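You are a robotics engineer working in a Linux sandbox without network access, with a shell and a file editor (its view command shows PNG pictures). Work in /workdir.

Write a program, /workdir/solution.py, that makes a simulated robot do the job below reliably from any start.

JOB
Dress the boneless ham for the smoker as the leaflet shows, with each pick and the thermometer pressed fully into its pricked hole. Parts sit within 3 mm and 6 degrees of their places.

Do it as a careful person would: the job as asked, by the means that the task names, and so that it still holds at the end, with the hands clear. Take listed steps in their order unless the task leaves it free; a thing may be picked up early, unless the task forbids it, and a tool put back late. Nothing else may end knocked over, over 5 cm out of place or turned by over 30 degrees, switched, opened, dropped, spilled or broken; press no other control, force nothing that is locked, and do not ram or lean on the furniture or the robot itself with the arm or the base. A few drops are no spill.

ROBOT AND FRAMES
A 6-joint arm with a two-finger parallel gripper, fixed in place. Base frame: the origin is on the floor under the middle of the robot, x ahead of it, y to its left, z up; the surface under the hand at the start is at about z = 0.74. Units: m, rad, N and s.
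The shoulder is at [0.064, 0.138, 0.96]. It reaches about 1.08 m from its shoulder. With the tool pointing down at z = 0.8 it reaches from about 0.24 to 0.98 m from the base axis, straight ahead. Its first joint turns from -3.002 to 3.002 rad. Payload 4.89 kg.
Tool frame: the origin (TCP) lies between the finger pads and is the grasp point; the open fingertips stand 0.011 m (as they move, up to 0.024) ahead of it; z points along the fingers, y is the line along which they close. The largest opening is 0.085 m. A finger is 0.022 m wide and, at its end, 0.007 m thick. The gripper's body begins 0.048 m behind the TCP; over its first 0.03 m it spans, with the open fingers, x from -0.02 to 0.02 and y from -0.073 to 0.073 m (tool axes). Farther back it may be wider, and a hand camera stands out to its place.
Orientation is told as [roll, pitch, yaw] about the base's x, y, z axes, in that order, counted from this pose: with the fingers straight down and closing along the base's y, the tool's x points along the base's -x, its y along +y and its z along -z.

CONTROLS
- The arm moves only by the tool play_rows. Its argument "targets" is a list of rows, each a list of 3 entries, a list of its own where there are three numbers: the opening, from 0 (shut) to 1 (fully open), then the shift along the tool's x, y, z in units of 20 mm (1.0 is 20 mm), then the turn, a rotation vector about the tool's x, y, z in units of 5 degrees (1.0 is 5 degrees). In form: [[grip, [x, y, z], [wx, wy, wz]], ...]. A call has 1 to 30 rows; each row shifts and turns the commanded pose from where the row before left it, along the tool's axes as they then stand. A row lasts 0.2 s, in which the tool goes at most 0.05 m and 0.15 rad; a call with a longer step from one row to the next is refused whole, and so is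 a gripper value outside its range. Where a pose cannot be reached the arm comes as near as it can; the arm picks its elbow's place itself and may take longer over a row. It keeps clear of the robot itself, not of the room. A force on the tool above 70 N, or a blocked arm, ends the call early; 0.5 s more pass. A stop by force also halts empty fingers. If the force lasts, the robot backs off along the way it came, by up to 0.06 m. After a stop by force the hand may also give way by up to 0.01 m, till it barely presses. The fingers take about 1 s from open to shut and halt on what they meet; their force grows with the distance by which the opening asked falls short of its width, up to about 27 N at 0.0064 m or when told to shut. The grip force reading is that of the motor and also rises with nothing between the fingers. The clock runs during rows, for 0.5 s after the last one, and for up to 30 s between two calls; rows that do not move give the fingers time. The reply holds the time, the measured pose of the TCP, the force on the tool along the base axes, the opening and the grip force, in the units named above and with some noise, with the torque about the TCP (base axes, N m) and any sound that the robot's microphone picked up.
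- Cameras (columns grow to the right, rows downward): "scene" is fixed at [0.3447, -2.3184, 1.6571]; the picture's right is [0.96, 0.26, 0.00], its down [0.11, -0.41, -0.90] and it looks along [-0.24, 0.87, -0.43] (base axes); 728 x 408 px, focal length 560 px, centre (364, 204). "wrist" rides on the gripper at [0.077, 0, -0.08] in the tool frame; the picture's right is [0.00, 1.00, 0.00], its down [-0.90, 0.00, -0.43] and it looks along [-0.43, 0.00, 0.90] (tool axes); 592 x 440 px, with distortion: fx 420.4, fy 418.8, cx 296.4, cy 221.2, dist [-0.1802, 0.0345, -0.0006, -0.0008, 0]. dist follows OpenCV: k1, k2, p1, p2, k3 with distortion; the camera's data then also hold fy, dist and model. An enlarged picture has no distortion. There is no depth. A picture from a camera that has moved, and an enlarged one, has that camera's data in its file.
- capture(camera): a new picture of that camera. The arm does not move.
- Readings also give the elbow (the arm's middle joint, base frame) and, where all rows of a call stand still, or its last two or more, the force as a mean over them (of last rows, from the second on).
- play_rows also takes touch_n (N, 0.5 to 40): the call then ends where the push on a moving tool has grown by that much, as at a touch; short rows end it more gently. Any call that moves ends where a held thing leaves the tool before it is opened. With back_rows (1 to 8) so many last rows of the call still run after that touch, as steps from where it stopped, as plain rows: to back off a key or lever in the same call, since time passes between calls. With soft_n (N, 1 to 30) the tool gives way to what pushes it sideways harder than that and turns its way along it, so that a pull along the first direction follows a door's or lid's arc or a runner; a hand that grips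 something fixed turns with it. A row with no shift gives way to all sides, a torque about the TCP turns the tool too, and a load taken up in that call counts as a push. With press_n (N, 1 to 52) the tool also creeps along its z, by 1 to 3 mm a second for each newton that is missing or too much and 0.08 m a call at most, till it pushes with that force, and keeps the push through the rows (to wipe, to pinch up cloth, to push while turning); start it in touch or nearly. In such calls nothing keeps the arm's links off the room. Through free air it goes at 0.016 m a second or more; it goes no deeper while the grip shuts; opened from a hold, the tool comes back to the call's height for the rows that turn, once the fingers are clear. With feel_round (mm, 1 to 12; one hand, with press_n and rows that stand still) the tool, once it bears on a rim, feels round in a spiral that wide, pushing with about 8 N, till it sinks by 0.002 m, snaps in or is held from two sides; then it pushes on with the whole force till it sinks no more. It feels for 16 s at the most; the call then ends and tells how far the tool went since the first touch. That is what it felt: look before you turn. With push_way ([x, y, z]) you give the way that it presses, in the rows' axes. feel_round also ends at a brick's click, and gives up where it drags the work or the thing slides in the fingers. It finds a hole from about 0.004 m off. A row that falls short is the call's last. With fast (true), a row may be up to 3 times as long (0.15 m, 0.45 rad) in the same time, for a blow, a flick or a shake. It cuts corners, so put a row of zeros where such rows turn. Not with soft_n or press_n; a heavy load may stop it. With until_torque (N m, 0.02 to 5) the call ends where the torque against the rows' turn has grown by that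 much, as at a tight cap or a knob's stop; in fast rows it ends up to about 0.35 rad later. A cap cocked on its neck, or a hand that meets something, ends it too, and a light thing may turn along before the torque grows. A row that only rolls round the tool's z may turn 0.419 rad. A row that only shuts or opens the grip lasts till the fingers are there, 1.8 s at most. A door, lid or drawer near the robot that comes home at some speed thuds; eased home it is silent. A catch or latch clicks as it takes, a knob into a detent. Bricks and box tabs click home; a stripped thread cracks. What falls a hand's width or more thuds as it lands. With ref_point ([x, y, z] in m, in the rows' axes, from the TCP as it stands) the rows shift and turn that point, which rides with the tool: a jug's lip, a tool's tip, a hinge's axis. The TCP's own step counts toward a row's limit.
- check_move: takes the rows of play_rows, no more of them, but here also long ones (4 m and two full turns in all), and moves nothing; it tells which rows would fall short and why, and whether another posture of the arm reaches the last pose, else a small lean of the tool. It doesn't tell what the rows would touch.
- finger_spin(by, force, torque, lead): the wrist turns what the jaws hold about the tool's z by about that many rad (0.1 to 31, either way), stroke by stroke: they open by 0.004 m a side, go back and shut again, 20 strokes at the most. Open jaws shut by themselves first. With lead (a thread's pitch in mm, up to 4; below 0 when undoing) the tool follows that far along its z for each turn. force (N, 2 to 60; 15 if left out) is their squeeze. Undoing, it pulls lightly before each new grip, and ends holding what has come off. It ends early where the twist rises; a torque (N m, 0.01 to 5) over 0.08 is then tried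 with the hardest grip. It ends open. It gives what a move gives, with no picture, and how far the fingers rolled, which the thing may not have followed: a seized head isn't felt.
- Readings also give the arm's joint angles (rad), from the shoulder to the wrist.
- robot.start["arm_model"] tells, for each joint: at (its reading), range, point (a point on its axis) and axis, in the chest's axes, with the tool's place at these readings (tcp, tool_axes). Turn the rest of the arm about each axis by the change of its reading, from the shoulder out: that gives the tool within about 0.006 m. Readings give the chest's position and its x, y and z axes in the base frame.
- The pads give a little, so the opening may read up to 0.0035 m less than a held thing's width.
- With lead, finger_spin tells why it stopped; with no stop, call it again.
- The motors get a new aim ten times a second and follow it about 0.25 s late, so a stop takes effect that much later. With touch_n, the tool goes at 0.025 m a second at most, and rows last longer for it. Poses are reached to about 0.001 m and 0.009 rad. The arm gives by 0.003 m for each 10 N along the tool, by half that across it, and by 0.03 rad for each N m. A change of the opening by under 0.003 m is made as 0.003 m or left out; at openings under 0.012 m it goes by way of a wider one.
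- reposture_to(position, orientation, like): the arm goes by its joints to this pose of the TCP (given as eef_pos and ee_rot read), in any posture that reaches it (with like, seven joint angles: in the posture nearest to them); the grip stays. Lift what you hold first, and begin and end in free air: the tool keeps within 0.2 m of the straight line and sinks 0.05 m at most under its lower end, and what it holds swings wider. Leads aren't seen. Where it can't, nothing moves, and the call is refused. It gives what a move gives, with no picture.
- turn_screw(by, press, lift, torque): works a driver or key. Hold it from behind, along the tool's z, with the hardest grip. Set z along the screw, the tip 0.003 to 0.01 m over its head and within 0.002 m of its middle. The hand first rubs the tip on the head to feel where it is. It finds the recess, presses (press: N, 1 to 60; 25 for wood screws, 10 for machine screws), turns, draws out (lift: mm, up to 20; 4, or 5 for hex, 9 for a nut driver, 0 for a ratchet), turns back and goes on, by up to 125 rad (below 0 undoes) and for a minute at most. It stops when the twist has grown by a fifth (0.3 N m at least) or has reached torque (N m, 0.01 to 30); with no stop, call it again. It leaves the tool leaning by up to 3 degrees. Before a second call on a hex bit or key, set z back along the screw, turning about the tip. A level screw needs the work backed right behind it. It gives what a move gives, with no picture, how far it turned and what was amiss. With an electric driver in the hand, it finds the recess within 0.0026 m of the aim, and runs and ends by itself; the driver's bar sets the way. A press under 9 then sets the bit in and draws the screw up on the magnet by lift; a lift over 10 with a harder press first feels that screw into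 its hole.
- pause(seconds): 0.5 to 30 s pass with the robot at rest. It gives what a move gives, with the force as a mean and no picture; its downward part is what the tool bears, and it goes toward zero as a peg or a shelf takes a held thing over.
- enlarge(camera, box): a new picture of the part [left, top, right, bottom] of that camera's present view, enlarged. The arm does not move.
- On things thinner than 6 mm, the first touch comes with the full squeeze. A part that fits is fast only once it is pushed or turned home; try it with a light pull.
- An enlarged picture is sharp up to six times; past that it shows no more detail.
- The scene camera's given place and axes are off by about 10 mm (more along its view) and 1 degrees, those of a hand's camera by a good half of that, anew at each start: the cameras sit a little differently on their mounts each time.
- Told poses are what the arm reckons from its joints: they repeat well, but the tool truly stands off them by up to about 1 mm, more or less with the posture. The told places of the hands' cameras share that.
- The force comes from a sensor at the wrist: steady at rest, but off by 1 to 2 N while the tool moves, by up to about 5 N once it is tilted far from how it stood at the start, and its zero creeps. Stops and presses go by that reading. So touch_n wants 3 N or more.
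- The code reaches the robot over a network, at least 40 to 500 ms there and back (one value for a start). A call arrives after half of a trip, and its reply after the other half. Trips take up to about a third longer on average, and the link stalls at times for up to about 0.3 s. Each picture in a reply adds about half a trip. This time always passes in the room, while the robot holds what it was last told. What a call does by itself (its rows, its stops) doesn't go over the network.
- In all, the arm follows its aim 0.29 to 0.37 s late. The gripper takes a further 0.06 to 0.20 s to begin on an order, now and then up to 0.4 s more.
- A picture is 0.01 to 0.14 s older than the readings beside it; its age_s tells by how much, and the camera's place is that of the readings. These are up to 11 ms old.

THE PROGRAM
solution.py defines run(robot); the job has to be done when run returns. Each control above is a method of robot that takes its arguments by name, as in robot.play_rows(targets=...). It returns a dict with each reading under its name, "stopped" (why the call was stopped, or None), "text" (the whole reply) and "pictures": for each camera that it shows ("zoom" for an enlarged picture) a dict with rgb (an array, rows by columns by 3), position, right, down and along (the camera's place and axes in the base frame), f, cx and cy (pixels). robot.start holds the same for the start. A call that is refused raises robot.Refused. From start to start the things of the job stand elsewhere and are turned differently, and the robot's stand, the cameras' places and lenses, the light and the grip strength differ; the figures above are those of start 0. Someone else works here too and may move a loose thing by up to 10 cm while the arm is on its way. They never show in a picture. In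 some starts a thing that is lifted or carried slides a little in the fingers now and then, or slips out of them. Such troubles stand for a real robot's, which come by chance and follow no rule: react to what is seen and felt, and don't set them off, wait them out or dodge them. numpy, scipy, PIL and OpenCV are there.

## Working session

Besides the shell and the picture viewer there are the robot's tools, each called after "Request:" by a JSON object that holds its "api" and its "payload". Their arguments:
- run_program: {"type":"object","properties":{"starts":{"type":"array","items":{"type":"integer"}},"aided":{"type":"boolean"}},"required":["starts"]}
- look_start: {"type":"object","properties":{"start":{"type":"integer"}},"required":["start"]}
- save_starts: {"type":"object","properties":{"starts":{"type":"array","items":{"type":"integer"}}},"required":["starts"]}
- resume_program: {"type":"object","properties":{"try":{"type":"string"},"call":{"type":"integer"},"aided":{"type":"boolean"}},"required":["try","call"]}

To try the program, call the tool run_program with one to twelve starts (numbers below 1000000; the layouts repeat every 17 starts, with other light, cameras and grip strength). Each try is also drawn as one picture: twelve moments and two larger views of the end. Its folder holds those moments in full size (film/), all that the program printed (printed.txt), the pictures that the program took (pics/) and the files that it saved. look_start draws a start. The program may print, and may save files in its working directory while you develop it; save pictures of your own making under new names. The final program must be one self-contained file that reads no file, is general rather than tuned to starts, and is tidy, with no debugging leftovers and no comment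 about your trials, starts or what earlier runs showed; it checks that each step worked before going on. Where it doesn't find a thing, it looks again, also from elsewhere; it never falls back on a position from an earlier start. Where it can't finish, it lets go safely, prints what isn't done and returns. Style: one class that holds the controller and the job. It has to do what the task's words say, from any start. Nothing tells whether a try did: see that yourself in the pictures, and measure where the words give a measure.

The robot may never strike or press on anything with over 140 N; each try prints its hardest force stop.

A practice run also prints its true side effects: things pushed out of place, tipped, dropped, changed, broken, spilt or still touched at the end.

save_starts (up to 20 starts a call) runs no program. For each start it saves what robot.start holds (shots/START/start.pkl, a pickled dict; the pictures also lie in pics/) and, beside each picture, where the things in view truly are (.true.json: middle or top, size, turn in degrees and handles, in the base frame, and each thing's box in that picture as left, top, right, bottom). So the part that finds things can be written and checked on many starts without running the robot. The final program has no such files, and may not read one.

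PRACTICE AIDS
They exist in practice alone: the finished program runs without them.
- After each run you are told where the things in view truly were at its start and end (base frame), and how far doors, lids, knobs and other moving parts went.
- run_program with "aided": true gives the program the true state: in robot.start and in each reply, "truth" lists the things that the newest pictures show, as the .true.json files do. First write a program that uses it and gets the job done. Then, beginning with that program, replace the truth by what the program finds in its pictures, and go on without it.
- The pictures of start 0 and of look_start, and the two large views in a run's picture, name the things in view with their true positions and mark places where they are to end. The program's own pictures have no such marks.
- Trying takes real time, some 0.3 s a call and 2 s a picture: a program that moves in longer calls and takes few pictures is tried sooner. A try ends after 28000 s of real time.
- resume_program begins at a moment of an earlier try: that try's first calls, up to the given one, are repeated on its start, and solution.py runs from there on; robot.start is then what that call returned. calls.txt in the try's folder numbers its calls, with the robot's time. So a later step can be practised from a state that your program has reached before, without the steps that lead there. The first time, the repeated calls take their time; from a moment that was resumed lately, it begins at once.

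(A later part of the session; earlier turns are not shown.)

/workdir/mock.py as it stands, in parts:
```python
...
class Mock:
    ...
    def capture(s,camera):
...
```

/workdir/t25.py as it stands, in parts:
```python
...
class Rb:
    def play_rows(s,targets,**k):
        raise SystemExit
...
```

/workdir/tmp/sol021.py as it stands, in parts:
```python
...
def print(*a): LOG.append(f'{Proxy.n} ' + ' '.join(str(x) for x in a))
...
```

Request:
{"api": "resume_program", "payload": {"try": "021_start20", "call": 121, "aided": true}}

```text
start 20: the program ran to its end; ended at 322 s after 28 calls; force stops 0; side effects: garnish cherry1 broken; picture: runs/022_start20/film.png
truly, at the start (base frame, m): pineapple ring middle [0.368, 0.798, 0.758], turned -139.0 degrees; pineapple ring middle [0.313, 0.699, 0.758], turned -95.0 degrees; pineapple ring middle [0.396, 0.405, 0.756], turned -23.0 degrees; cherry pick middle [0.677, 0.318, 0.764], turned 132.0 degrees; cherry pick middle [0.523, 0.235, 0.752], turned -5.0 degrees; cherry pick middle [0.717, 0.173, 0.764], turned -33.0 degrees; cherry pick middle [0.804, 0.343, 0.764], turned -58.0 degrees; kumquat pick middle [0.481, 0.243, 0.752], turned -80.0 degrees; kumquat pick middle [0.705, 0.229, 0.764], turned 109.0 degrees; kumquat pick middle [0.838, 0.232, 0.751], turned -130.0 degrees; kumquat pick middle [0.792, 0.437, 0.764], turned -16.0 degrees; meat thermometer middle [0.661, 0.207, 0.763], turned 28.0 degrees
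truly, at the end (base frame, m): pineapple ring middle [0.477, 0.501, 0.848], turned 20.0 degrees; pineapple ring middle [0.536, 0.442, 0.848], turned -165.0 degrees; pineapple ring middle [0.535, 0.559, 0.848], turned -140.0 degrees; pineapple ring middle [0.594, 0.499, 0.848], turned -22.0 degrees; cherry pick middle [0.523, 0.235, 0.752], turned -5.0 degrees; cherry pick middle [0.717, 0.173, 0.764], turned -33.0 degrees; cherry pick middle [0.804, 0.343, 0.764], turned -58.0 degrees; kumquat pick middle [0.481, 0.243, 0.752], turned -80.0 degrees; kumquat pick middle [0.705, 0.229, 0.764], turned 109.0 degrees; kumquat pick middle [0.838, 0.232, 0.751], turned -130.0 degrees; meat thermometer middle [0.661, 0.207, 0.763], turned 28.0 degrees; carving board middle [0.528, 0.493, 0.773], turned -45.0 degrees; boneless ham middle [0.535, 0.5, 0.797], turned -45.0 degrees
start 287.2 36.0 0.2 [0.4, -0.9, 0.4] 
grip 22 288.7 22.0 0.1 [0.1, -0.4, 0.2] 
time_s: 290.5
eef_pos: [0.5221, 0.2223, 0.768]
ee_rot: [0.036, 0.005, -1.492]
ft_force: [0.4, -0.5, 0.5]
mean force: [0.33, -0.28, 0.64]
wrist_torque: [0.08, 0.05, 0.03]
grip_width: 0.0191
finger_force: 25.8
joint angles: [0.183, 0.45, 0.0, 2.154, 2.639, 1.569, 1.676]
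elbow: [0.2401, 0.0399, 1.3429]
joints allow a turn about the tool's z of: [1.396, -4.712]
chest position: [0.0, 0.0001, 0.96]
chest axes: [[1.0, 0.0, 0.0], [0.0, 1.0, 0.0], [0.0, 0.0, 1.0]]
pause 291.6 18.7 0.5 [0.4, -0.8, 0.3] 
pause 292.7 18.7 0.5 [0.4, -0.1, 0.6] 
pause 293.8 18.7 0.5 [0.4, -0.3, 0.4] 
pause 294.9 18.7 0.2 [-0.1, -0.4, 0.0] 
grip 26 296.4 25.6 0.0 [0.3, -0.1, 0.4] 
grip 23 297.5 22.7 0.1 [0.7, -0.7, 0.5] 
grip 20 298.6 19.4 0.2 [0.5, -0.4, 0.6] 
grip 26 299.9 25.6 0.1 [0.3, -0.1, 0.7] 
grip 23 300.9 22.7 0.0 [0.4, -0.4, 0.5] 
grip 19.5 302.0 19.4 0.1 [0.1, -0.4, 0.5] 
grip 26 303.3 25.6 0.1 [0.2, -0.2, 0.8] 
grip 22 304.4 21.6 0.1 [0.4, -0.2, 0.1] 
grip 18.7 305.5 18.7 0.2 [0.4, -0.1, 0.6] 
grip 26 306.8 25.6 0.0 [0.4, -0.6, 0.6] 
grip 22 307.8 21.6 0.0 [0.2, -0.6, 0.8] 
grip 18.7 308.9 18.7 0.7 [0.0, -0.6, 0.9] 
grip 26 310.2 25.6 0.0 [0.0, -0.2, 0.3] 
grip 22 311.3 21.6 0.0 [0.3, -0.4, 0.9] 
grip 18.7 312.4 18.7 0.1 [0.2, -0.3, 0.2] 
grip 26 313.6 25.9 0.0 [0.5, -0.3, 0.6] 
grip 22 314.7 22.0 0.1 [0.3, -0.4, 0.2] 
grip 18.7 315.8 18.7 0.0 [0.2, -0.4, 0.8] 
grip 30 317.3 29.9 0.1 [0.3, 0.1, 0.7] 
grip 18.7 318.8 18.7 0.0 [0.2, -0.5, 0.5] 
grip 30 320.3 29.9 0.0 [0.4, -0.7, 0.4] 
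grip 18.7 321.8 18.7 0.0 [0.5, -0.4, 0.2]
```

```bash
cd /workdir && cat runs/022_start20/printed.txt
```

```text
start 287.2 36.0 0.2 [0.4, -0.9, 0.4] 
grip 22 288.7 22.0 0.1 [0.1, -0.4, 0.2] 
time_s: 290.5
eef_pos: [0.5221, 0.2223, 0.768]
ee_rot: [0.036, 0.005, -1.492]
ft_force: [0.4, -0.5, 0.5]
mean force: [0.33, -0.28, 0.64]
wrist_torque: [0.08, 0.05, 0.03]
grip_width: 0.0191
finger_force: 25.8
joint angles: [0.183, 0.45, 0.0, 2.154, 2.639, 1.569, 1.676]
elbow: [0.2401, 0.0399, 1.3429]
joints allow a turn about the tool's z of: [1.396, -4.712]
chest position: [0.0, 0.0001, 0.96]
chest axes: [[1.0, 0.0, 0.0], [0.0, 1.0, 0.0], [0.0, 0.0, 1.0]]
pause 291.6 18.7 0.5 [0.4, -0.8, 0.3] 
pause 292.7 18.7 0.5 [0.4, -0.1, 0.6] 
pause 293.8 18.7 0.5 [0.4, -0.3, 0.4] 
pause 294.9 18.7 0.2 [-0.1, -0.4, 0.0] 
grip 26 296.4 25.6 0.0 [0.3, -0.1, 0.4] 
grip 23 297.5 22.7 0.1 [0.7, -0.7, 0.5] 
grip 20 298.6 19.4 0.2 [0.5, -0.4, 0.6] 
grip 26 299.9 25.6 0.1 [0.3, -0.1, 0.7] 
grip 23 300.9 22.7 0.0 [0.4, -0.4, 0.5] 
grip 19.5 302.0 19.4 0.1 [0.1, -0.4, 0.5] 
grip 26 303.3 25.6 0.1 [0.2, -0.2, 0.8] 
grip 22 304.4 21.6 0.1 [0.4, -0.2, 0.1] 
grip 18.7 305.5 18.7 0.2 [0.4, -0.1, 0.6] 
grip 26 306.8 25.6 0.0 [0.4, -0.6, 0.6] 
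grip 22 307.8 21.6 0.0 [0.2, -0.6, 0.8] 
grip 18.7 308.9 18.7 0.7 [0.0, -0.6, 0.9] 
grip 26 310.2 25.6 0.0 [0.0, -0.2, 0.3] 
grip 22 311.3 21.6 0.0 [0.3, -0.4, 0.9] 
grip 18.7 312.4 18.7 0.1 [0.2, -0.3, 0.2] 
grip 26 313.6 25.9 0.0 [0.5, -0.3, 0.6] 
grip 22 314.7 22.0 0.1 [0.3, -0.4, 0.2] 
grip 18.7 315.8 18.7 0.0 [0.2, -0.4, 0.8] 
grip 30 317.3 29.9 0.1 [0.3, 0.1, 0.7] 
grip 18.7 318.8 18.7 0.0 [0.2, -0.5, 0.5] 
grip 30 320.3 29.9 0.0 [0.4, -0.7, 0.4] 
grip 18.7 321.8 18.7 0.0 [0.5, -0.4, 0.2] 
```

```bash
cd /workdir && cat > tmp/gx.py <<'E'
def run(robot):
    def show(tag,r): print(tag,r['time_s'],round(r['grip_width']*1000,1),r['finger_force'],r['ft_force'],r['wrist_torque'],(r['stopped'] or '')[:50])
    z=[0,0,0]; st={'w':robot.start['grip_width']*1000}
    show('start',robot.start)
    def grip(w,n=2): st['w']=w; show(f'grip {w}',robot.play_rows(targets=[[w/85,z,z]]*n))
    def move(x,y,zz): show(f'move {x,y,zz}',robot.play_rows(targets=[[st['w']/85,[x/20,y/20,zz/20],z]]+[[st['w']/85,z,z]]*2))
    def pause(n=1):
        for _ in range(n): show('pause',robot.pause(seconds=0.5))
    def pic(): robot.capture(camera='wrist')
E
(cat tmp/gx.py; echo "    pic(); move(0,0,-2); grip(22); pic(); grip(18.7); pause(2); grip(30); move(0,0,2); grip(23.5); grip(20.3); pause(3); pic()") > solution.py
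```

```text
(no output)
```

Request:
{"api": "resume_program", "payload": {"try": "021_start20", "call": 121, "aided": true}}

```text
start 20: the program ran to its end; ended at 303 s after 15 calls; force stops 0; side effects: garnish cherry1 broken; picture: runs/023_start20/film.png
truly, at the start (base frame, m): pineapple ring middle [0.368, 0.798, 0.758], turned -139.0 degrees; pineapple ring middle [0.313, 0.699, 0.758], turned -95.0 degrees; pineapple ring middle [0.396, 0.405, 0.756], turned -23.0 degrees; cherry pick middle [0.677, 0.318, 0.764], turned 132.0 degrees; cherry pick middle [0.523, 0.235, 0.752], turned -5.0 degrees; cherry pick middle [0.717, 0.173, 0.764], turned -33.0 degrees; cherry pick middle [0.804, 0.343, 0.764], turned -58.0 degrees; kumquat pick middle [0.481, 0.243, 0.752], turned -80.0 degrees; kumquat pick middle [0.705, 0.229, 0.764], turned 109.0 degrees; kumquat pick middle [0.838, 0.232, 0.751], turned -130.0 degrees; kumquat pick middle [0.792, 0.437, 0.764], turned -16.0 degrees; meat thermometer middle [0.661, 0.207, 0.763], turned 28.0 degrees
truly, at the end (base frame, m): pineapple ring middle [0.477, 0.501, 0.848], turned 20.0 degrees; pineapple ring middle [0.536, 0.442, 0.848], turned -165.0 degrees; pineapple ring middle [0.535, 0.559, 0.848], turned -140.0 degrees; pineapple ring middle [0.594, 0.499, 0.848], turned -22.0 degrees; cherry pick middle [0.523, 0.235, 0.752], turned -5.0 degrees; cherry pick middle [0.717, 0.173, 0.764], turned -33.0 degrees; cherry pick middle [0.804, 0.343, 0.764], turned -58.0 degrees; kumquat pick middle [0.481, 0.243, 0.752], turned -80.0 degrees; kumquat pick middle [0.705, 0.229, 0.764], turned 109.0 degrees; kumquat pick middle [0.838, 0.232, 0.751], turned -130.0 degrees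; meat thermometer middle [0.661, 0.207, 0.763], turned 28.0 degrees; carving board middle [0.528, 0.493, 0.773], turned -45.0 degrees; boneless ham middle [0.535, 0.5, 0.797], turned -45.0 degrees
start 287.2 36.0 0.2 [0.4, -0.9, 0.4] [0.12, 0.06, 0.03] 
move (0, 0, -2) 288.7 36.0 0.0 [-0.1, -0.2, 0.3] [0.03, -0.03, 0.03] 
grip 22 290.0 22.0 0.1 [-0.5, -0.3, 0.0] [0.04, -0.09, 0.03] 
grip 18.7 292.1 20.9 8.1 [-0.1, -0.4, 0.2] [0.05, -0.04, 0.02] 
pause 293.3 20.9 8.3 [0.1, 0.2, 0.5] [-0.03, -0.01, 0.03] 
pause 294.4 20.9 7.4 [0.0, -0.3, -0.1] [0.04, -0.03, 0.03] 
grip 30 295.6 29.5 0.1 [0.0, -0.3, -0.2] [0.05, -0.02, 0.03] 
move (0, 0, 2) 296.9 29.5 0.2 [-0.2, -0.2, 0.0] [0.04, -0.04, 0.03] 
grip 23.5 298.2 23.8 0.1 [0.3, -0.4, 0.2] [0.07, 0.03, 0.03] 
grip 20.3 299.3 18.4 26.7 [0.2, -0.3, 0.8] [0.05, 0.02, 0.03] 
pause 300.4 20.2 0.0 [0.2, -0.1, 0.0] [0.02, 0.02, 0.03] 
pause 301.5 20.2 0.1 [0.1, 0.0, 0.2] [0.01, 0.01, 0.03] 
pause 302.6 20.2 0.1 [-0.1, -0.4, 0.4] [0.07, -0.02, 0.03]
```

```bash
cd /workdir && export OMP_NUM_THREADS=1; ls runs/023_start20/pics; python - <<'E'
import glob,cv2,numpy as np
fs=sorted(glob.glob('runs/023_start20/pics/*wrist.png'))[-3:]
ims=[cv2.resize(cv2.imread(f)[150:440,150:450],None,fx=1.6,fy=1.6,interpolation=cv2.INTER_CUBIC) for f in fs]
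cv2.imwrite('tmp/p.png',np.hstack(ims))
E
```

```text
150_wrist.json
150_wrist.png
153_wrist.json
153_wrist.png
165_wrist.json
165_wrist.png
```

View /workdir/tmp/p.png

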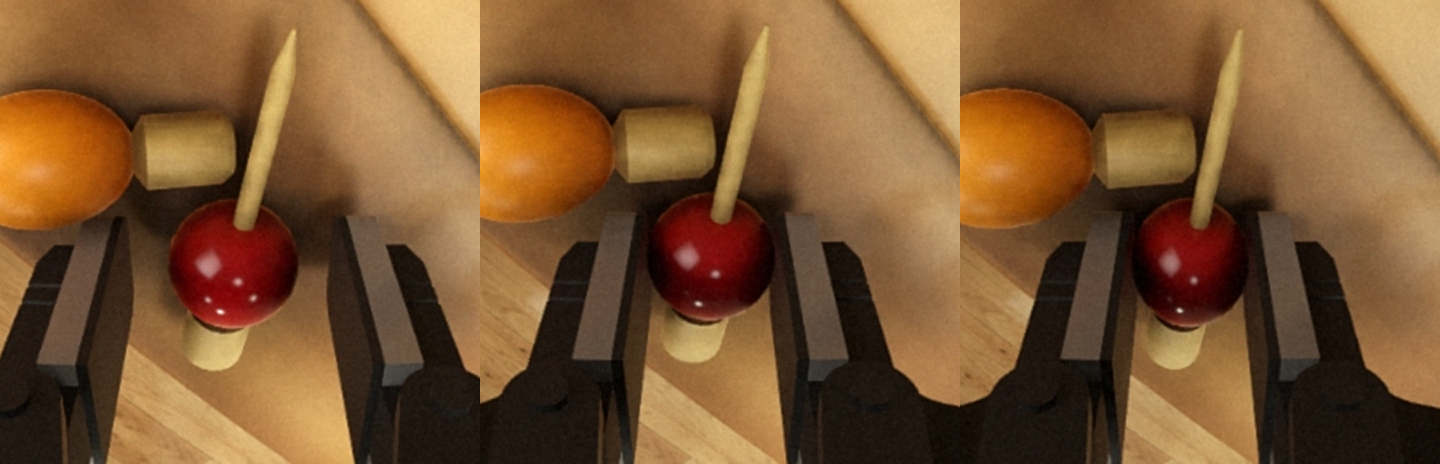

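```bash
cd /workdir && for s in 6 4 11 25 27; do echo -n "$s: "; awk '/ take /{k=$3} /stop:.*row 2/{st=st"*"} /grips/{ if(k=="ring"||k=="thermometer"){printf "%s%s:", substr(k,1,1),st; for(i=4;i<=NF;i++) printf " %s",$i; printf " | "}; st=""}' runs/021_start$s/log.txt; echo; done;  for s in 14 20 21 28 32 18; do echo -n "$s: "; awk '/ take /{k=$3} /grips/{ if(k=="thermometer") printf "%s ",$4}' runs/021_start$s/log.txt; done; echo; awk '$1>=33 && $1<=39' runs/021_start14/log.txt | cut -c1-100
cat > tmp/gx.py <<'E'
def run(robot):
    z=[0,0,0]; st={'w':robot.start['grip_width']*1000,'t':robot.start['time_s'],'line':''}
    def show(tag,r):
        st['line']+=f" {tag}>{r['grip_width']*1000:.1f}:{r['finger_force']}({r['time_s']-st['t']:.1f}){'*' if r['stopped'] else ''}"; st['t']=r['time_s']; return r
    def nl(): print(st['line']); st['line']=''
    def grip(w,n=2,quiet=False):
        st['w']=w; r=robot.play_rows(targets=[[w/85,z,z]]*n)
        if quiet: st['t']=r['time_s']
        else: show(f'{w:.1f}',r)
        return r
    def move(x,y,zz,rz=0): st['t']=robot.play_rows(targets=[[st['w']/85,[x/20,y/20,zz/20],[0,0,rz/5]]]+[[st['w']/85,z,z]]*2)['time_s']
    def roll(a): 
        st['t']=robot.play_rows(targets=[[st['w']/85,z,[0,0,a/25]]]*5+[[st['w']/85,z,z]]*2)['time_s']
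    def pause(n=1):
        for _ in range(n): show('p',robot.pause(seconds=0.5))
    def pic(): robot.capture(camera='wrist')
E
(cat tmp/gx.py; cat <<'E'
    for w in (69,68.5,68,67.5,67,67,67,66.5,66.5,66.5,66,66,65.5,65.5,65,68,67):
        grip(w+3.1,quiet=True); grip(w); pause(1); nl()
    grip(80); roll(60); nl()
    for w in (69,68.5,68,67.5,67,67,67,66.5,66.5,66.5,66,66,65.5,65.5,65,68,67):
        grip(w+8,quiet=True); grip(w); pause(1); nl()
    grip(80)
E
) > solution.py
```

```text
6: r: 65.7>67.2:4.5 | r: 65.7>67.2:5.7 | r: 65.7>67.5:5.9 | r: 65.7>67.2:2.9 | t: 38.7>41.3:17.3 | 
4: r: 65.7>66.7:3.9 | r: 65.7>66.5:3.7 62.6>65.3:9.7 | r: 65.7>67.2:5.4 | r: 65.7>67.2:5.8 | t: 38.7>41.3:20.9 | 
11: r: 65.7>66.7:6.8 | r: 65.7>66.7:5.9 | r: 65.7>67.2:4.7 | r: 65.7>67.2:6.7 | r: 65.7>66.4:5.6 62.6>65.1:12.4 | t: 38.7>42.1:18.4 | 
25: r: 65.7>68.1:5.3 | r: 65.7>67.7:4.1 | r: 65.7>67.7:4.5 | r: 65.7>67.3:3.8 | t: 38.7>41.1:17.2 | 
27: r: 65.7>67.6:5.4 | r: 65.7>67.2:5.5 | r: 65.7>67.2:6.4 | r: 65.7>67.2:5.8 | t: 38.7>41.2:20.9 | 
14: 38.7>41.3:17.1 38.7>41.7:20.2 20: 21: 38.7>41.2:17.7 28: 38.7>42.0:18.9 32: 38.7>41.2:17.1 18: 38.7>41.2:17.6 38.7>41.2:17.9 
35   feel 6.0 True [ 0.   1.9 -0.7] F [-0.2  0.4  0.4]
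37   stop: stopped in row 2: the held thing left the tool; the commanded pose is now the measured on
38   grips  68.8>69.4:0.8 65.7>66.7:3.1
39   last look 0.53 held w 66.7 asked 65.7 f 2.4
```

Request:
{"api": "resume_program", "payload": {"try": "021_start14", "call": 35, "aided": true}}

```text
start 14: the program ran to its end; ended at 254 s after 105 calls; force stops 0; side effects: none; picture: runs/024_start14/film.png
truly, at the start (base frame, m): pineapple ring middle [0.249, 0.645, 0.758], turned -45.0 degrees; pineapple ring middle [0.217, 0.75, 0.758], turned -146.0 degrees; pineapple ring middle [0.051, 0.552, 0.758], turned 147.0 degrees; pineapple ring middle [0.1, 0.677, 0.758], turned 20.0 degrees; cherry pick middle [0.386, 0.182, 0.751], turned 127.0 degrees; cherry pick middle [0.332, 0.224, 0.752], turned -25.0 degrees; cherry pick middle [0.569, 0.434, 0.765], turned 73.0 degrees; kumquat pick middle [0.541, 0.154, 0.764], turned 115.0 degrees; kumquat pick middle [0.413, 0.142, 0.75], turned 102.0 degrees; kumquat pick middle [0.608, 0.132, 0.752], turned 9.0 degrees; kumquat pick middle [0.713, 0.363, 0.752], turned 33.0 degrees; meat thermometer middle [0.644, 0.158, 0.758], turned -61.0 degrees; boneless ham middle [0.359, 0.465, 0.797], turned -45.0 degrees
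truly, at the end (base frame, m): pineapple ring middle [0.248, 0.645, 0.758], turned -45.0 degrees; pineapple ring middle [0.217, 0.75, 0.758], turned -146.0 degrees; pineapple ring middle [0.051, 0.552, 0.758], turned 147.0 degrees; pineapple ring middle [0.1, 0.677, 0.758], turned 20.0 degrees; kumquat pick middle [0.541, 0.155, 0.764], turned 114.0 degrees; kumquat pick middle [0.413, 0.142, 0.75], turned 102.0 degrees; kumquat pick middle [0.713, 0.363, 0.752], turned 33.0 degrees; meat thermometer middle [0.642, 0.157, 0.758], turned -89.0 degrees; boneless ham middle [0.359, 0.465, 0.797], turned -45.0 degrees; carving board middle [0.351, 0.457, 0.773], turned -45.0 degrees; ham garnish leaflet middle [0.51, 0.73, 0.873], turned -40.0 degrees; handset middle [0.309, 0.627, 0.426], turned -45.0 degrees; thermometer dock middle [0.206, 0.822, 0.439], turned -45.0 degrees; cream prep board middle [0.206, 0.822, 0.427], turned -45.0 degrees
 69.0>69.4:0.8(1.4) p>69.4:1.4(1.3)
 68.5>69.0:1.4(2.0) p>69.0:1.5(1.3)
 68.0>68.6:2.2(1.3) p>68.6:1.6(1.3)
 67.5>68.3:2.5(1.3) p>68.3:3.0(1.3)
 67.0>64.7:28.7(1.4) p>67.5:2.9(1.3)
 67.0>67.1:4.5(1.4) p>67.1:4.1(1.3)
 67.0>67.1:3.4(1.4) p>67.1:4.1(1.3)
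 66.5>71.8:1.5(1.8)* p>67.5:3.2(1.3)
 66.5>67.5:3.4(1.3) p>67.5:3.6(1.3)
 66.5>67.5:3.5(1.3) p>67.5:3.5(1.3)
 66.0>66.7:4.7(2.0)* p>66.7:3.0(1.3)
 66.0>66.3:4.6(1.3) p>66.3:5.0(1.3)
 65.5>66.3:3.6(1.3) p>66.3:4.4(1.3)
 65.5>66.3:4.7(1.4) p>66.3:4.7(1.2)
 65.0>66.3:4.5(1.4) p>66.3:4.4(1.3)
 68.0>68.3:0.0(1.4) p>68.3:1.1(1.3)
 67.0>67.5:0.8(1.5) p>67.5:1.2(1.3)
 80.0>80.7:0.1(1.8)
 69.0>69.4:0.0(1.6) p>69.4:0.0(1.3)
 68.5>68.6:0.0(1.6) p>68.6:0.0(1.3)
 68.0>68.6:0.1(1.5) p>68.6:0.1(1.3)
 67.5>67.9:1.4(1.6) p>67.9:0.6(1.3)
 67.0>67.5:1.6(1.8) p>67.5:1.6(1.3)
 67.0>67.9:1.7(1.6) p>67.9:1.7(1.3)
 67.0>67.1:2.0(1.8) p>67.1:2.0(1.3)
 66.5>67.1:2.7(1.6) p>67.1:2.4(1.3)
 66.5>66.3:4.9(1.9) p>66.3:4.5(1.3)
 66.5>65.9:4.4(1.7) p>65.9:5.1(1.3)
 66.0>66.7:3.5(1.5) p>66.7:2.6(1.3)
 66.0>66.7:2.0(1.9)* p>66.7:1.3(1.4)
 65.5>66.3:3.2(1.6) p>66.3:2.5(1.3)
 65.5>66.3:2.8(1.6) p>66.3:3.0(1.3)
 65.0>65.9:3.1(1.6) p>65.9:3.0(1.3)
 68.0>67.9:0.2(1.8) p>67.9:0.1(1.3)
 67.0>67.5:1.5(1.8) p>67.5:1.5(1.3)
```

```bash
cd /workdir && (cat tmp/gx.py; cat <<'E'
    print(robot.start['eef_pos'],robot.start['ee_rot'],robot.start['ft_force'])
    move(0,0,-4)
    for k in range(5):
        for w in (67,66,65.7,65.7):
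            grip(w+3.1,quiet=True); grip(w); pause(1)
        r=grip(84,quiet=True); st['line']+=f" z {r['eef_pos'][2]}"; nl()
        if k<4: roll(-36); move(0,0,1.2)
E
) > solution.py
```

```text
(no output)
```

Request:
{"api": "resume_program", "payload": {"try": "021_start14", "call": 35, "aided": true}}

```text
start 14: the program ran to its end; ended at 214 s after 74 calls; force stops 0; side effects: none; picture: runs/025_start14/film.png
truly, at the start (base frame, m): pineapple ring middle [0.249, 0.645, 0.758], turned -45.0 degrees; pineapple ring middle [0.217, 0.75, 0.758], turned -146.0 degrees; pineapple ring middle [0.051, 0.552, 0.758], turned 147.0 degrees; pineapple ring middle [0.1, 0.677, 0.758], turned 20.0 degrees; cherry pick middle [0.386, 0.182, 0.751], turned 127.0 degrees; cherry pick middle [0.332, 0.224, 0.752], turned -25.0 degrees; cherry pick middle [0.569, 0.434, 0.765], turned 73.0 degrees; kumquat pick middle [0.541, 0.154, 0.764], turned 115.0 degrees; kumquat pick middle [0.413, 0.142, 0.75], turned 102.0 degrees; kumquat pick middle [0.608, 0.132, 0.752], turned 9.0 degrees; kumquat pick middle [0.713, 0.363, 0.752], turned 33.0 degrees; meat thermometer middle [0.644, 0.158, 0.758], turned -61.0 degrees; boneless ham middle [0.359, 0.465, 0.797], turned -45.0 degrees
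truly, at the end (base frame, m): pineapple ring middle [0.248, 0.647, 0.758], turned -42.0 degrees; pineapple ring middle [0.217, 0.75, 0.758], turned -146.0 degrees; pineapple ring middle [0.051, 0.552, 0.758], turned 147.0 degrees; pineapple ring middle [0.1, 0.677, 0.758], turned 20.0 degrees; kumquat pick middle [0.541, 0.155, 0.764], turned 114.0 degrees; kumquat pick middle [0.413, 0.142, 0.75], turned 102.0 degrees; kumquat pick middle [0.713, 0.363, 0.752], turned 33.0 degrees; meat thermometer middle [0.642, 0.157, 0.758], turned -90.0 degrees; boneless ham middle [0.359, 0.465, 0.797], turned -45.0 degrees; carving board middle [0.351, 0.457, 0.773], turned -45.0 degrees; ham garnish leaflet middle [0.51, 0.73, 0.873], turned -40.0 degrees; handset middle [0.309, 0.627, 0.426], turned -45.0 degrees; thermometer dock middle [0.206, 0.822, 0.439], turned -45.0 degrees; cream prep board middle [0.206, 0.822, 0.427], turned -45.0 degrees
[0.2481, 0.645, 0.7703] [-0.017, 0.0, 1.829] [-0.2, 0.4, 0.4]
 67.0>67.5:5.1(1.3) p>67.5:5.0(1.3) 66.0>67.1:4.3(2.3)* p>67.1:2.4(1.3) 65.7>66.3:4.9(1.8) p>66.3:5.1(1.3) 65.7>66.3:5.1(1.4) p>66.3:5.4(1.3) z 0.7741
 67.0>67.5:2.2(1.3) p>67.5:1.8(1.4) 66.0>71.4:1.6(1.7)* p>66.7:2.8(1.3) 65.7>66.7:3.5(1.3) p>66.7:3.8(1.3) 65.7>66.7:3.7(1.4) p>66.7:4.2(1.3) z 0.7723
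 67.0>67.5:1.6(2.2)* p>67.5:2.0(1.3) 66.0>66.3:3.9(1.8) p>66.3:4.1(1.3) 65.7>66.3:4.7(1.3) p>66.3:5.2(1.3) 65.7>66.7:3.2(2.0)* p>66.3:3.5(1.3) z 0.7712
 67.0>64.4:27.6(1.4) p>67.9:1.8(1.3) 66.0>66.7:6.8(1.6) p>66.7:5.7(1.3) 65.7>66.7:6.5(1.3) p>66.7:6.8(1.4) 65.7>67.9:3.9(2.0)* p>66.3:5.1(1.3) z 0.7699
 67.0>67.9:2.5(1.4) p>67.9:2.0(1.3) 66.0>67.5:3.2(2.1)* p>75.7:0.1(1.3) 65.7>71.4:1.6(1.9)* p>66.7:4.5(1.3) 65.7>66.7:4.2(1.4) p>66.7:3.6(1.3) z 0.768
```

```bash
cd /workdir && (cat tmp/gx.py; cat <<'E'
    def poll(w,n=14):
        st['w']=w; show(f'{w}',robot.play_rows(targets=[[w/85,[0.01,0,0],z]]))
        for _ in range(n):
            r=robot.check_move(targets=[[w/85,z,z]])
            if r.get('grip_width') is None: r=robot.capture(camera='wrist')
            show('',r)
        nl()
    grip(23.5); nl(); poll(20.3,22); grip(30); grip(22); nl(); poll(18.7,22)
E
) > solution.py
```

```text
(no output)
```

Request:
{"api": "resume_program", "payload": {"try": "021_start20", "call": 121, "aided": true}}

```text
start 20: the program crashed; ended at 290 s after 4 calls; force stops 0; side effects: garnish cherry1 is still touched; picture: runs/026_start20/film.png
truly, at the start (base frame, m): pineapple ring middle [0.368, 0.798, 0.758], turned -139.0 degrees; pineapple ring middle [0.313, 0.699, 0.758], turned -95.0 degrees; pineapple ring middle [0.396, 0.405, 0.756], turned -23.0 degrees; cherry pick middle [0.677, 0.318, 0.764], turned 132.0 degrees; cherry pick middle [0.523, 0.235, 0.752], turned -5.0 degrees; cherry pick middle [0.717, 0.173, 0.764], turned -33.0 degrees; cherry pick middle [0.804, 0.343, 0.764], turned -58.0 degrees; kumquat pick middle [0.481, 0.243, 0.752], turned -80.0 degrees; kumquat pick middle [0.705, 0.229, 0.764], turned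 109.0 degrees; kumquat pick middle [0.838, 0.232, 0.751], turned -130.0 degrees; kumquat pick middle [0.792, 0.437, 0.764], turned -16.0 degrees; meat thermometer middle [0.661, 0.207, 0.763], turned 28.0 degrees
truly, at the end (base frame, m): pineapple ring middle [0.477, 0.501, 0.848], turned 20.0 degrees; pineapple ring middle [0.536, 0.442, 0.848], turned -165.0 degrees; pineapple ring middle [0.535, 0.559, 0.848], turned -140.0 degrees; pineapple ring middle [0.594, 0.499, 0.848], turned -22.0 degrees; cherry pick middle [0.523, 0.235, 0.752], turned -5.0 degrees; cherry pick middle [0.717, 0.173, 0.764], turned -33.0 degrees; cherry pick middle [0.804, 0.343, 0.764], turned -58.0 degrees; kumquat pick middle [0.481, 0.243, 0.752], turned -80.0 degrees; kumquat pick middle [0.705, 0.229, 0.764], turned 109.0 degrees; kumquat pick middle [0.838, 0.232, 0.751], turned -130.0 degrees; meat thermometer middle [0.661, 0.207, 0.763], turned 28.0 degrees; carving board middle [0.528, 0.493, 0.773], turned -45.0 degrees; boneless ham middle [0.535, 0.5, 0.797], turned -45.0 degrees
 23.5>23.0:0.1(1.5)
Traceback (most recent call last):
  File "solution.py", line 24, in run
    grip(23.5); nl(); poll(20.3,22); grip(30); grip(22); nl(); poll(18.7,22)
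                      ~~~~^^^^^^^^^
  File "solution.py", line 22, in poll
    show('',r)
    ~~~~^^^^^^
  File "solution.py", line 4, in show
    st['line']+=f" {tag}>{r['grip_width']*1000:.1f}:{r['finger_force']}({r['time_s']-st['t']:.1f}){'*' if r['stopped'] else ''}"; st['t']=r['time_s']; return r
                          ~^^^^^^^^^^^^^^
KeyError: 'grip_width'
```

```bash
cd /workdir && ls && wc -l src/* && cat build.sh && cat tmp/gx.py && cat solution.py | tail -60
```

```text
base.py
build.sh
cal.py
dev.py
dev_common.py
e1.py
e2.py
e3.py
ed.py
exp1.py
exp2.py
exp3.py
g1.py
g2.py
g3.py
g4.py
h.py
lay.py
lib.py
m.py
mock.py
mont.py
only.py
pics
runs
shots
show.py
sm.py
solution.py
src
start0
t1.py
t10.py
t11.py
t12.py
t13.py
t14.py
t15.py
t16.py
t17.py
t18.py
t19.py
t2.py
t20.py
t21.py
t22.py
t23.py
t24.py
t25.py
t26.py
t27.py
t28.py
t29.py
t3.py
t30.py
t31.py
t4.py
t5.py
t6.py
t7.py
t8.py
t9.py
tmp
  331 src/00_head.py
  206 src/10_move.py
  256 src/20_see.py
  294 src/25_parts.py
  181 src/30_look.py
  243 src/40_plan.py
  273 src/50_job.py
 1784 total
#!/bin/bash
cat src/*.py "$@" > solution.py
def run(robot):
    z=[0,0,0]; st={'w':robot.start['grip_width']*1000,'t':robot.start['time_s'],'line':''}
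    def show(tag,r):
        st['line']+=f" {tag}>{r['grip_width']*1000:.1f}:{r['finger_force']}({r['time_s']-st['t']:.1f}){'*' if r['stopped'] else ''}"; st['t']=r['time_s']; return r
    def nl(): print(st['line']); st['line']=''
    def grip(w,n=2,quiet=False):
        st['w']=w; r=robot.play_rows(targets=[[w/85,z,z]]*n)
        if quiet: st['t']=r['time_s']
        else: show(f'{w:.1f}',r)
        return r
    def move(x,y,zz,rz=0): st['t']=robot.play_rows(targets=[[st['w']/85,[x/20,y/20,zz/20],[0,0,rz/5]]]+[[st['w']/85,z,z]]*2)['time_s']
    def roll(a): 
        st['t']=robot.play_rows(targets=[[st['w']/85,z,[0,0,a/25]]]*5+[[st['w']/85,z,z]]*2)['time_s']
    def pause(n=1):
        for _ in range(n): show('p',robot.pause(seconds=0.5))
    def pic(): robot.capture(camera='wrist')
def run(robot):
    z=[0,0,0]; st={'w':robot.start['grip_width']*1000,'t':robot.start['time_s'],'line':''}
    def show(tag,r):
        st['line']+=f" {tag}>{r['grip_width']*1000:.1f}:{r['finger_force']}({r['time_s']-st['t']:.1f}){'*' if r['stopped'] else ''}"; st['t']=r['time_s']; return r
    def nl(): print(st['line']); st['line']=''
    def grip(w,n=2,quiet=False):
        st['w']=w; r=robot.play_rows(targets=[[w/85,z,z]]*n)
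        if quiet: st['t']=r['time_s']
        else: show(f'{w:.1f}',r)
        return r
    def move(x,y,zz,rz=0): st['t']=robot.play_rows(targets=[[st['w']/85,[x/20,y/20,zz/20],[0,0,rz/5]]]+[[st['w']/85,z,z]]*2)['time_s']
    def roll(a): 
        st['t']=robot.play_rows(targets=[[st['w']/85,z,[0,0,a/25]]]*5+[[st['w']/85,z,z]]*2)['time_s']
    def pause(n=1):
        for _ in range(n): show('p',robot.pause(seconds=0.5))
    def pic(): robot.capture(camera='wrist')
    def poll(w,n=14):
        st['w']=w; show(f'{w}',robot.play_rows(targets=[[w/85,[0.01,0,0],z]]))
        for _ in range(n):
            r=robot.check_move(targets=[[w/85,z,z]])
            if r.get('grip_width') is None: r=robot.capture(camera='wrist')
            show('',r)
        nl()
    grip(23.5); nl(); poll(20.3,22); grip(30); grip(22); nl(); poll(18.7,22)
```

```bash
cd /workdir && cat src/50_job*
```

```text
    # ---------------------------------------------------------------- handling the parts

    def holding(self):
        return self.opening > self.asked + 0.8 * MM and self.squeeze > 1.5

    def close_jaws(self, kind, width):
        """Closes step by step, till the jaws hold the soft part without crushing it."""
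        for short in np.array([0.7, 3.8, 6.9] if kind == "ring" else [0, 3.3, 6.6]) * MM:
            self.set_grip(width - short)
            if self.holding() and self.squeeze > 2.5:
                return

    def take(self, part, grip, views):
        """Picks a part up, after a last look that it still lies as it did."""
        self.asked = grip.opening
        self.travel(grip.at + HOVER * grip.back, grip.axes)
        view = self.picture()
        alone = self.seen_near(view, part, 2 * MM * np.array(across(unit(part.at - view.at))),
                               2 * DEG * np.array(across(part.axis)))
        in_sight = self.visible(view, part_outline(part, view.at)[0]).mean() > 0.5
        if in_sight and (alone.match < 0.2 or np.linalg.norm(alone.at - part.at) > 2.5 * MM):
            raise Trouble(f"the {part.kind} has moved")
        at = grip.at + (self.fit_edges([*views, view], part, 1.5 * MM).at - part.at) * [1, 1, 0]
        if not self.feel(at, grip.axes) and np.linalg.norm(self.at - at) > 2.5 * MM:
            self.lift(grip.back)
            raise Trouble(f"the fingers met something on the way to the {part.kind}")
        reached = self.at
        self.close_jaws(part.kind, grip.width)
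        if not self.holding() or self.opening > grip.width + 6 * MM:
            self.set_grip(grip.opening)
            self.lift(grip.back)
            raise Trouble(f"the jaws missed the {part.kind}")
        self.loose = [other for other in self.loose if other is not part]
        self.held = moved(part, (at - reached - grip.at) @ grip.axes, grip.axes.T)
        self.held.at[1] = -grip.station * self.held.axis[1]
        self.lift(grip.back)
        self.check_held()

    def check_held(self):
        if not self.holding():
            kind, self.held = self.held.kind, None
            raise Trouble(f"the {kind} slipped out of the fingers")

    def let_go(self):
        part = moved(self.held, self.at, self.axes)
        self.set_grip(self.release_opening())
        self.held = None
        self.lift()
        return part

    def lay_down(self):
        at, axes = self.plan_lay_down()
        self.travel(at + 40 * MM * UP, axes)
        self.check_held()
        self.feel(at, axes, force=4.0)
        self.loose.append(self.let_go())

    def sweep(self, part, plan):
        """Pushes a part that can't be gripped into the open."""
        self.asked = 0.0
        self.travel(plan.start + HOVER * UP, plan.axes)
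        self.set_grip(0)
        if self.feel(plan.start, force=5.0):
            self.feel(plan.end, step=4 * MM)
            part.at = plan.pushed.at + (self.at - plan.end) * [1, 1, 0]
            self.feel(self.aim + 3 * MM * unit(plan.start - plan.end))
        self.lift()

    def pivot(self):
        """Turns the held pick in the jaws, till it points nearly along the fingers."""
        at, axes = self.plan_pivot()
        self.travel(at[0] + 20 * MM * UP, axes[0])
        self.check_held()
        way_in = self.line(at[0], axes[0], 4 * MM)
        self.play([*way_in[0][:-1], *at], [*way_in[1][:-1], *axes], touch_n=12.0)
        swing = Rotation.from_matrix(axes[0].T @ self.axes).as_rotvec()[1]
        self.held.axis = turn(-swing * EY) @ self.held.axis
        self.lift(height=40 * MM)
        self.check_held()
        if self.held.axis[2] < np.cos(50 * DEG):
            raise Trouble("the hand met something while it turned the pick")

    def bring_over(self, centre, height, give):
        """Holds the part upright this high over a centre, measures it there, and gives the pose for the centre."""
        for attempt in range(4):
            at, axes = self.plan_placing(centre)
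            self.travel(at + (height + 10 * MM * attempt) * UP, axes)
            self.check_held()
            seen, match = self.see_held(give)
            if match < 0.22:
                continue
            head = at + axes @ self.held.at
            change, self.held = np.linalg.norm(part_tip(seen) - part_tip(self.held)), seen
            if change < (3 + 0.6 * attempt) * MM:
                axes = shortest_turn(axes @ self.held.axis, -UP) @ axes
                return head - axes @ self.held.at, axes
        raise Trouble(f"the {self.held.kind} can't be made out in the hand")

    def go_exactly(self, at, axes):
        """Goes to a pose, and counts the next move from where the tool has truly come to rest."""
        self.move(at, axes, step=8 * MM)
        self.aim = self.at

    def set_ring(self, hole):
        at, axes = self.bring_over(self.holes[hole] + SEAT["ring"] * UP, 35 * MM, FINGERS)
        self.go_exactly(at + 4 * MM * UP, axes)
        self.feel(at, force=4.0, step=MM)
        return self.let_go()

    def stick_in(self, hole):
        """Sets the held pick or thermometer part way into its hole, and lets it sink."""
        depth, give = (18 if self.held.kind in PICKS else 25) * MM, FINGERS
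        for along in np.array([0, 2.5, -2.5, 0, 4.5, -4.5, 6.5, -6.5]) * MM:
            centre = self.holes[hole] + (part_length(self.held) - depth) * UP
            at, axes = self.bring_over(centre, depth + 20 * MM, give)
            at, give = at + along * unit((axes @ (part_tip(self.held) - LENS)) * [1, 1, 0]), self.held.axis
            mouth = np.r_[at[:2], (self.holes[hole] - axes @ part_tip(self.held))[2]]
            self.go_exactly(mouth + 4 * MM * UP, axes)
            if self.feel(mouth - 6 * MM * UP, force=3.5, step=MM):
                self.feel(at, force=5.0, step=2 * MM)
            if self.at[2] < mouth[2] - 9 * MM:
                seen, match = self.see_held(give)
                slid, swung = np.linalg.norm(seen.at - self.held.at), angle_between(seen.axis, self.held.axis)
                if match > 0.2 and slid < 5 * MM and swung < 18 * DEG:
                    return self.let_go()
            self.lift(height=mouth[2] + 20 * MM - self.aim[2])
        raise Trouble(f"the {self.held.kind} did not find its hole")

    def press_home(self, part, hole):
        """Presses a standing pick or thermometer down with the closed fingertips, till it sits."""
        seated = Record(kind=part.kind, at=self.holes[hole] + SEAT[part.kind] * UP, axis=-UP)
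        top = seated.at + (finger_reach(0) + CROWN[part.kind]) * UP
        axes = hand_axes(np.arange(0, 360, 10) * DEG)
        at = np.tile(top, (len(axes), 1))
        self.loose = [other for other in self.loose if other is not part]
        cost = (np.maximum(10 - self.clearance(at, axes, 0.0) / MM, 0)
                + np.abs(self.roll_of(at, axes) - self.roll_of(self.aim, self.aim_axes)))
        axes = axes[np.where(self.reachable(at, axes), cost, np.inf).argmin()]
        self.loose.append(part)
        proud = max(part.at[2] - seated.at[2], 0)
        self.asked = 0.0
        self.travel(top + (proud + 15 * MM) * UP, axes)
        self.set_grip(0)
        self.go_exactly(top + (proud + 4 * MM) * UP, axes)
        snaps = self.snaps
        for force in (17.0, 27.0):
            self.feel(top - 14 * MM * UP, force=force, step=max(1.2 * MM, (proud + 18 * MM) / 28))
            short = self.at[2] - top[2]
            if self.snaps > snaps or short < -2.5 * MM:
                break
        self.lift(height=proud + 40 * MM)
        if abs(short) > 2.5 * MM:
            raise Trouble(f"the {part.kind} did not go home")
        self.loose.pop()
        self.home[part.kind, hole] = seated

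    # ---------------------------------------------------------------- the job

    def hole_reached(self, part, holes):
        """The hole that a ring lies neatly round, or that a pick or the thermometer stands in."""
        for hole in holes:
            off = part.at - self.holes[hole] - SEAT[part.kind] * UP
            if part.kind == "ring":
                if np.linalg.norm(off[:2]) < 1.8 * MM and abs(off[2]) < 4 * MM and part.axis[2] < -0.995:
                    return hole
            elif self.hole_under(part) == hole and off[2] > -6 * MM:
                return hole
        return None

    def choose_part(self, kind):
        """The loose part of this kind that is easiest to pick up; any that lies on the ham goes first."""
        parts = [part for part in self.loose if part.kind == kind]
        on_ham = [part for part in self.loose if part.at[2] > self.ham.at[2] and np.linalg.norm(part.at - self.ham.at) < 0.14]
        if on_ham:
            return on_ham[0]
        if not parts:
            raise Trouble(f"no loose {kind} is to be seen")
        best, most = parts[self.rng.integers(len(parts))], np.inf
        for part in parts:
            grip = self.plan_grip(part, most)
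            if grip:
                best, most = part, grip.cost - 0.3
        return best

    def advance(self, kind, holes):
        """Brings one part of this kind to one of these holes, or at least nearer to that."""
        part, views = self.examine(self.choose_part(kind))
        if part.kind != kind or self.hole_reached(part, holes) is None:
            plan, blocker = self.plan_access(part)
            if blocker:
                part, views = self.examine(blocker)
                plan, blocker = self.plan_access(part)
            if plan.use == SWEEP:
                return self.sweep(part, plan)
            if blocker:
                raise Trouble(f"the {part.kind} is hemmed in")
            self.take(part, plan, views)
            if part.kind != kind or plan.use == LAY_DOWN:
                return self.lay_down()
            if plan.use == PIVOT:
                self.pivot()
            part = self.set_ring(holes[0]) if kind == "ring" else self.stick_in(holes[0])
            part = self.find_released(part, holes[0])
        hole = self.hole_reached(part, holes)
        if hole is None:
            raise Trouble(f"the {kind} did not stay at its hole")
        if kind == "ring":
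            self.loose = [other for other in self.loose if other is not part]
            self.home[kind, hole] = part
        else:
            self.press_home(part, hole)
        self.setbacks = 0

    def recover(self):
        """Frees the hand and looks the work place over anew."""
        self.settle()
        if self.reachable(self.aim + 30 * MM * UP, self.aim_axes):
            self.lift(height=30 * MM)
        if self.held and self.holding():
            return self.lay_down()
        self.held = None
        self.asked = WIDEST
        self.survey()

    def missing(self, kind, holes):
        return [hole for hole in holes if (kind, hole) not in self.home]

    def do_steps(self):
        """Works through the leaflet in its order, checking the ham after each step."""
        trouble = None
        while self.tries < 60 and self.setbacks < 8:
            try:
                if trouble:
                    self.recover()
                    trouble = None
                kind, holes = next((step for step in STEPS if self.missing(*step)), STEPS[-1])
                self.tries += 1
                if self.missing(kind, holes):
                    self.advance(kind, self.missing(kind, holes))
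                if not self.missing(kind, holes):
                    self.inspect()
                    if not any(self.missing(*step) for step in STEPS):
                        return
            except Trouble as new:
                trouble = new
                self.setbacks += 1
                print(f"Trying again: {new}.")
        raise Trouble("too many tries have failed")

    def withdraw(self):
        """Lays down what is still held and takes the hand clear of the work."""
        try:
            if self.held:
                self.lay_down()
            self.move(np.r_[self.aim[:2], max(self.aim[2], TABLE_HEIGHT + 0.27)])
        except (Trouble, self.robot.Refused) as trouble:
            print(f"The hand could not withdraw: {trouble}.")
        self.set_grip(WIDEST)

    def dress(self):
        try:
            self.find_work_place()
            self.do_steps()
            print("The ham is dressed.")
        except (Trouble, self.robot.Refused) as trouble:
            left = ", ".join(f"{len(self.missing(*step))} x {step[0]}" for step in STEPS if self.missing(*step))
            print(f"Not done ({trouble}). Still to be placed: {left}.")
        self.withdraw()


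def run(robot):
    HamDresser(robot).dress()
```

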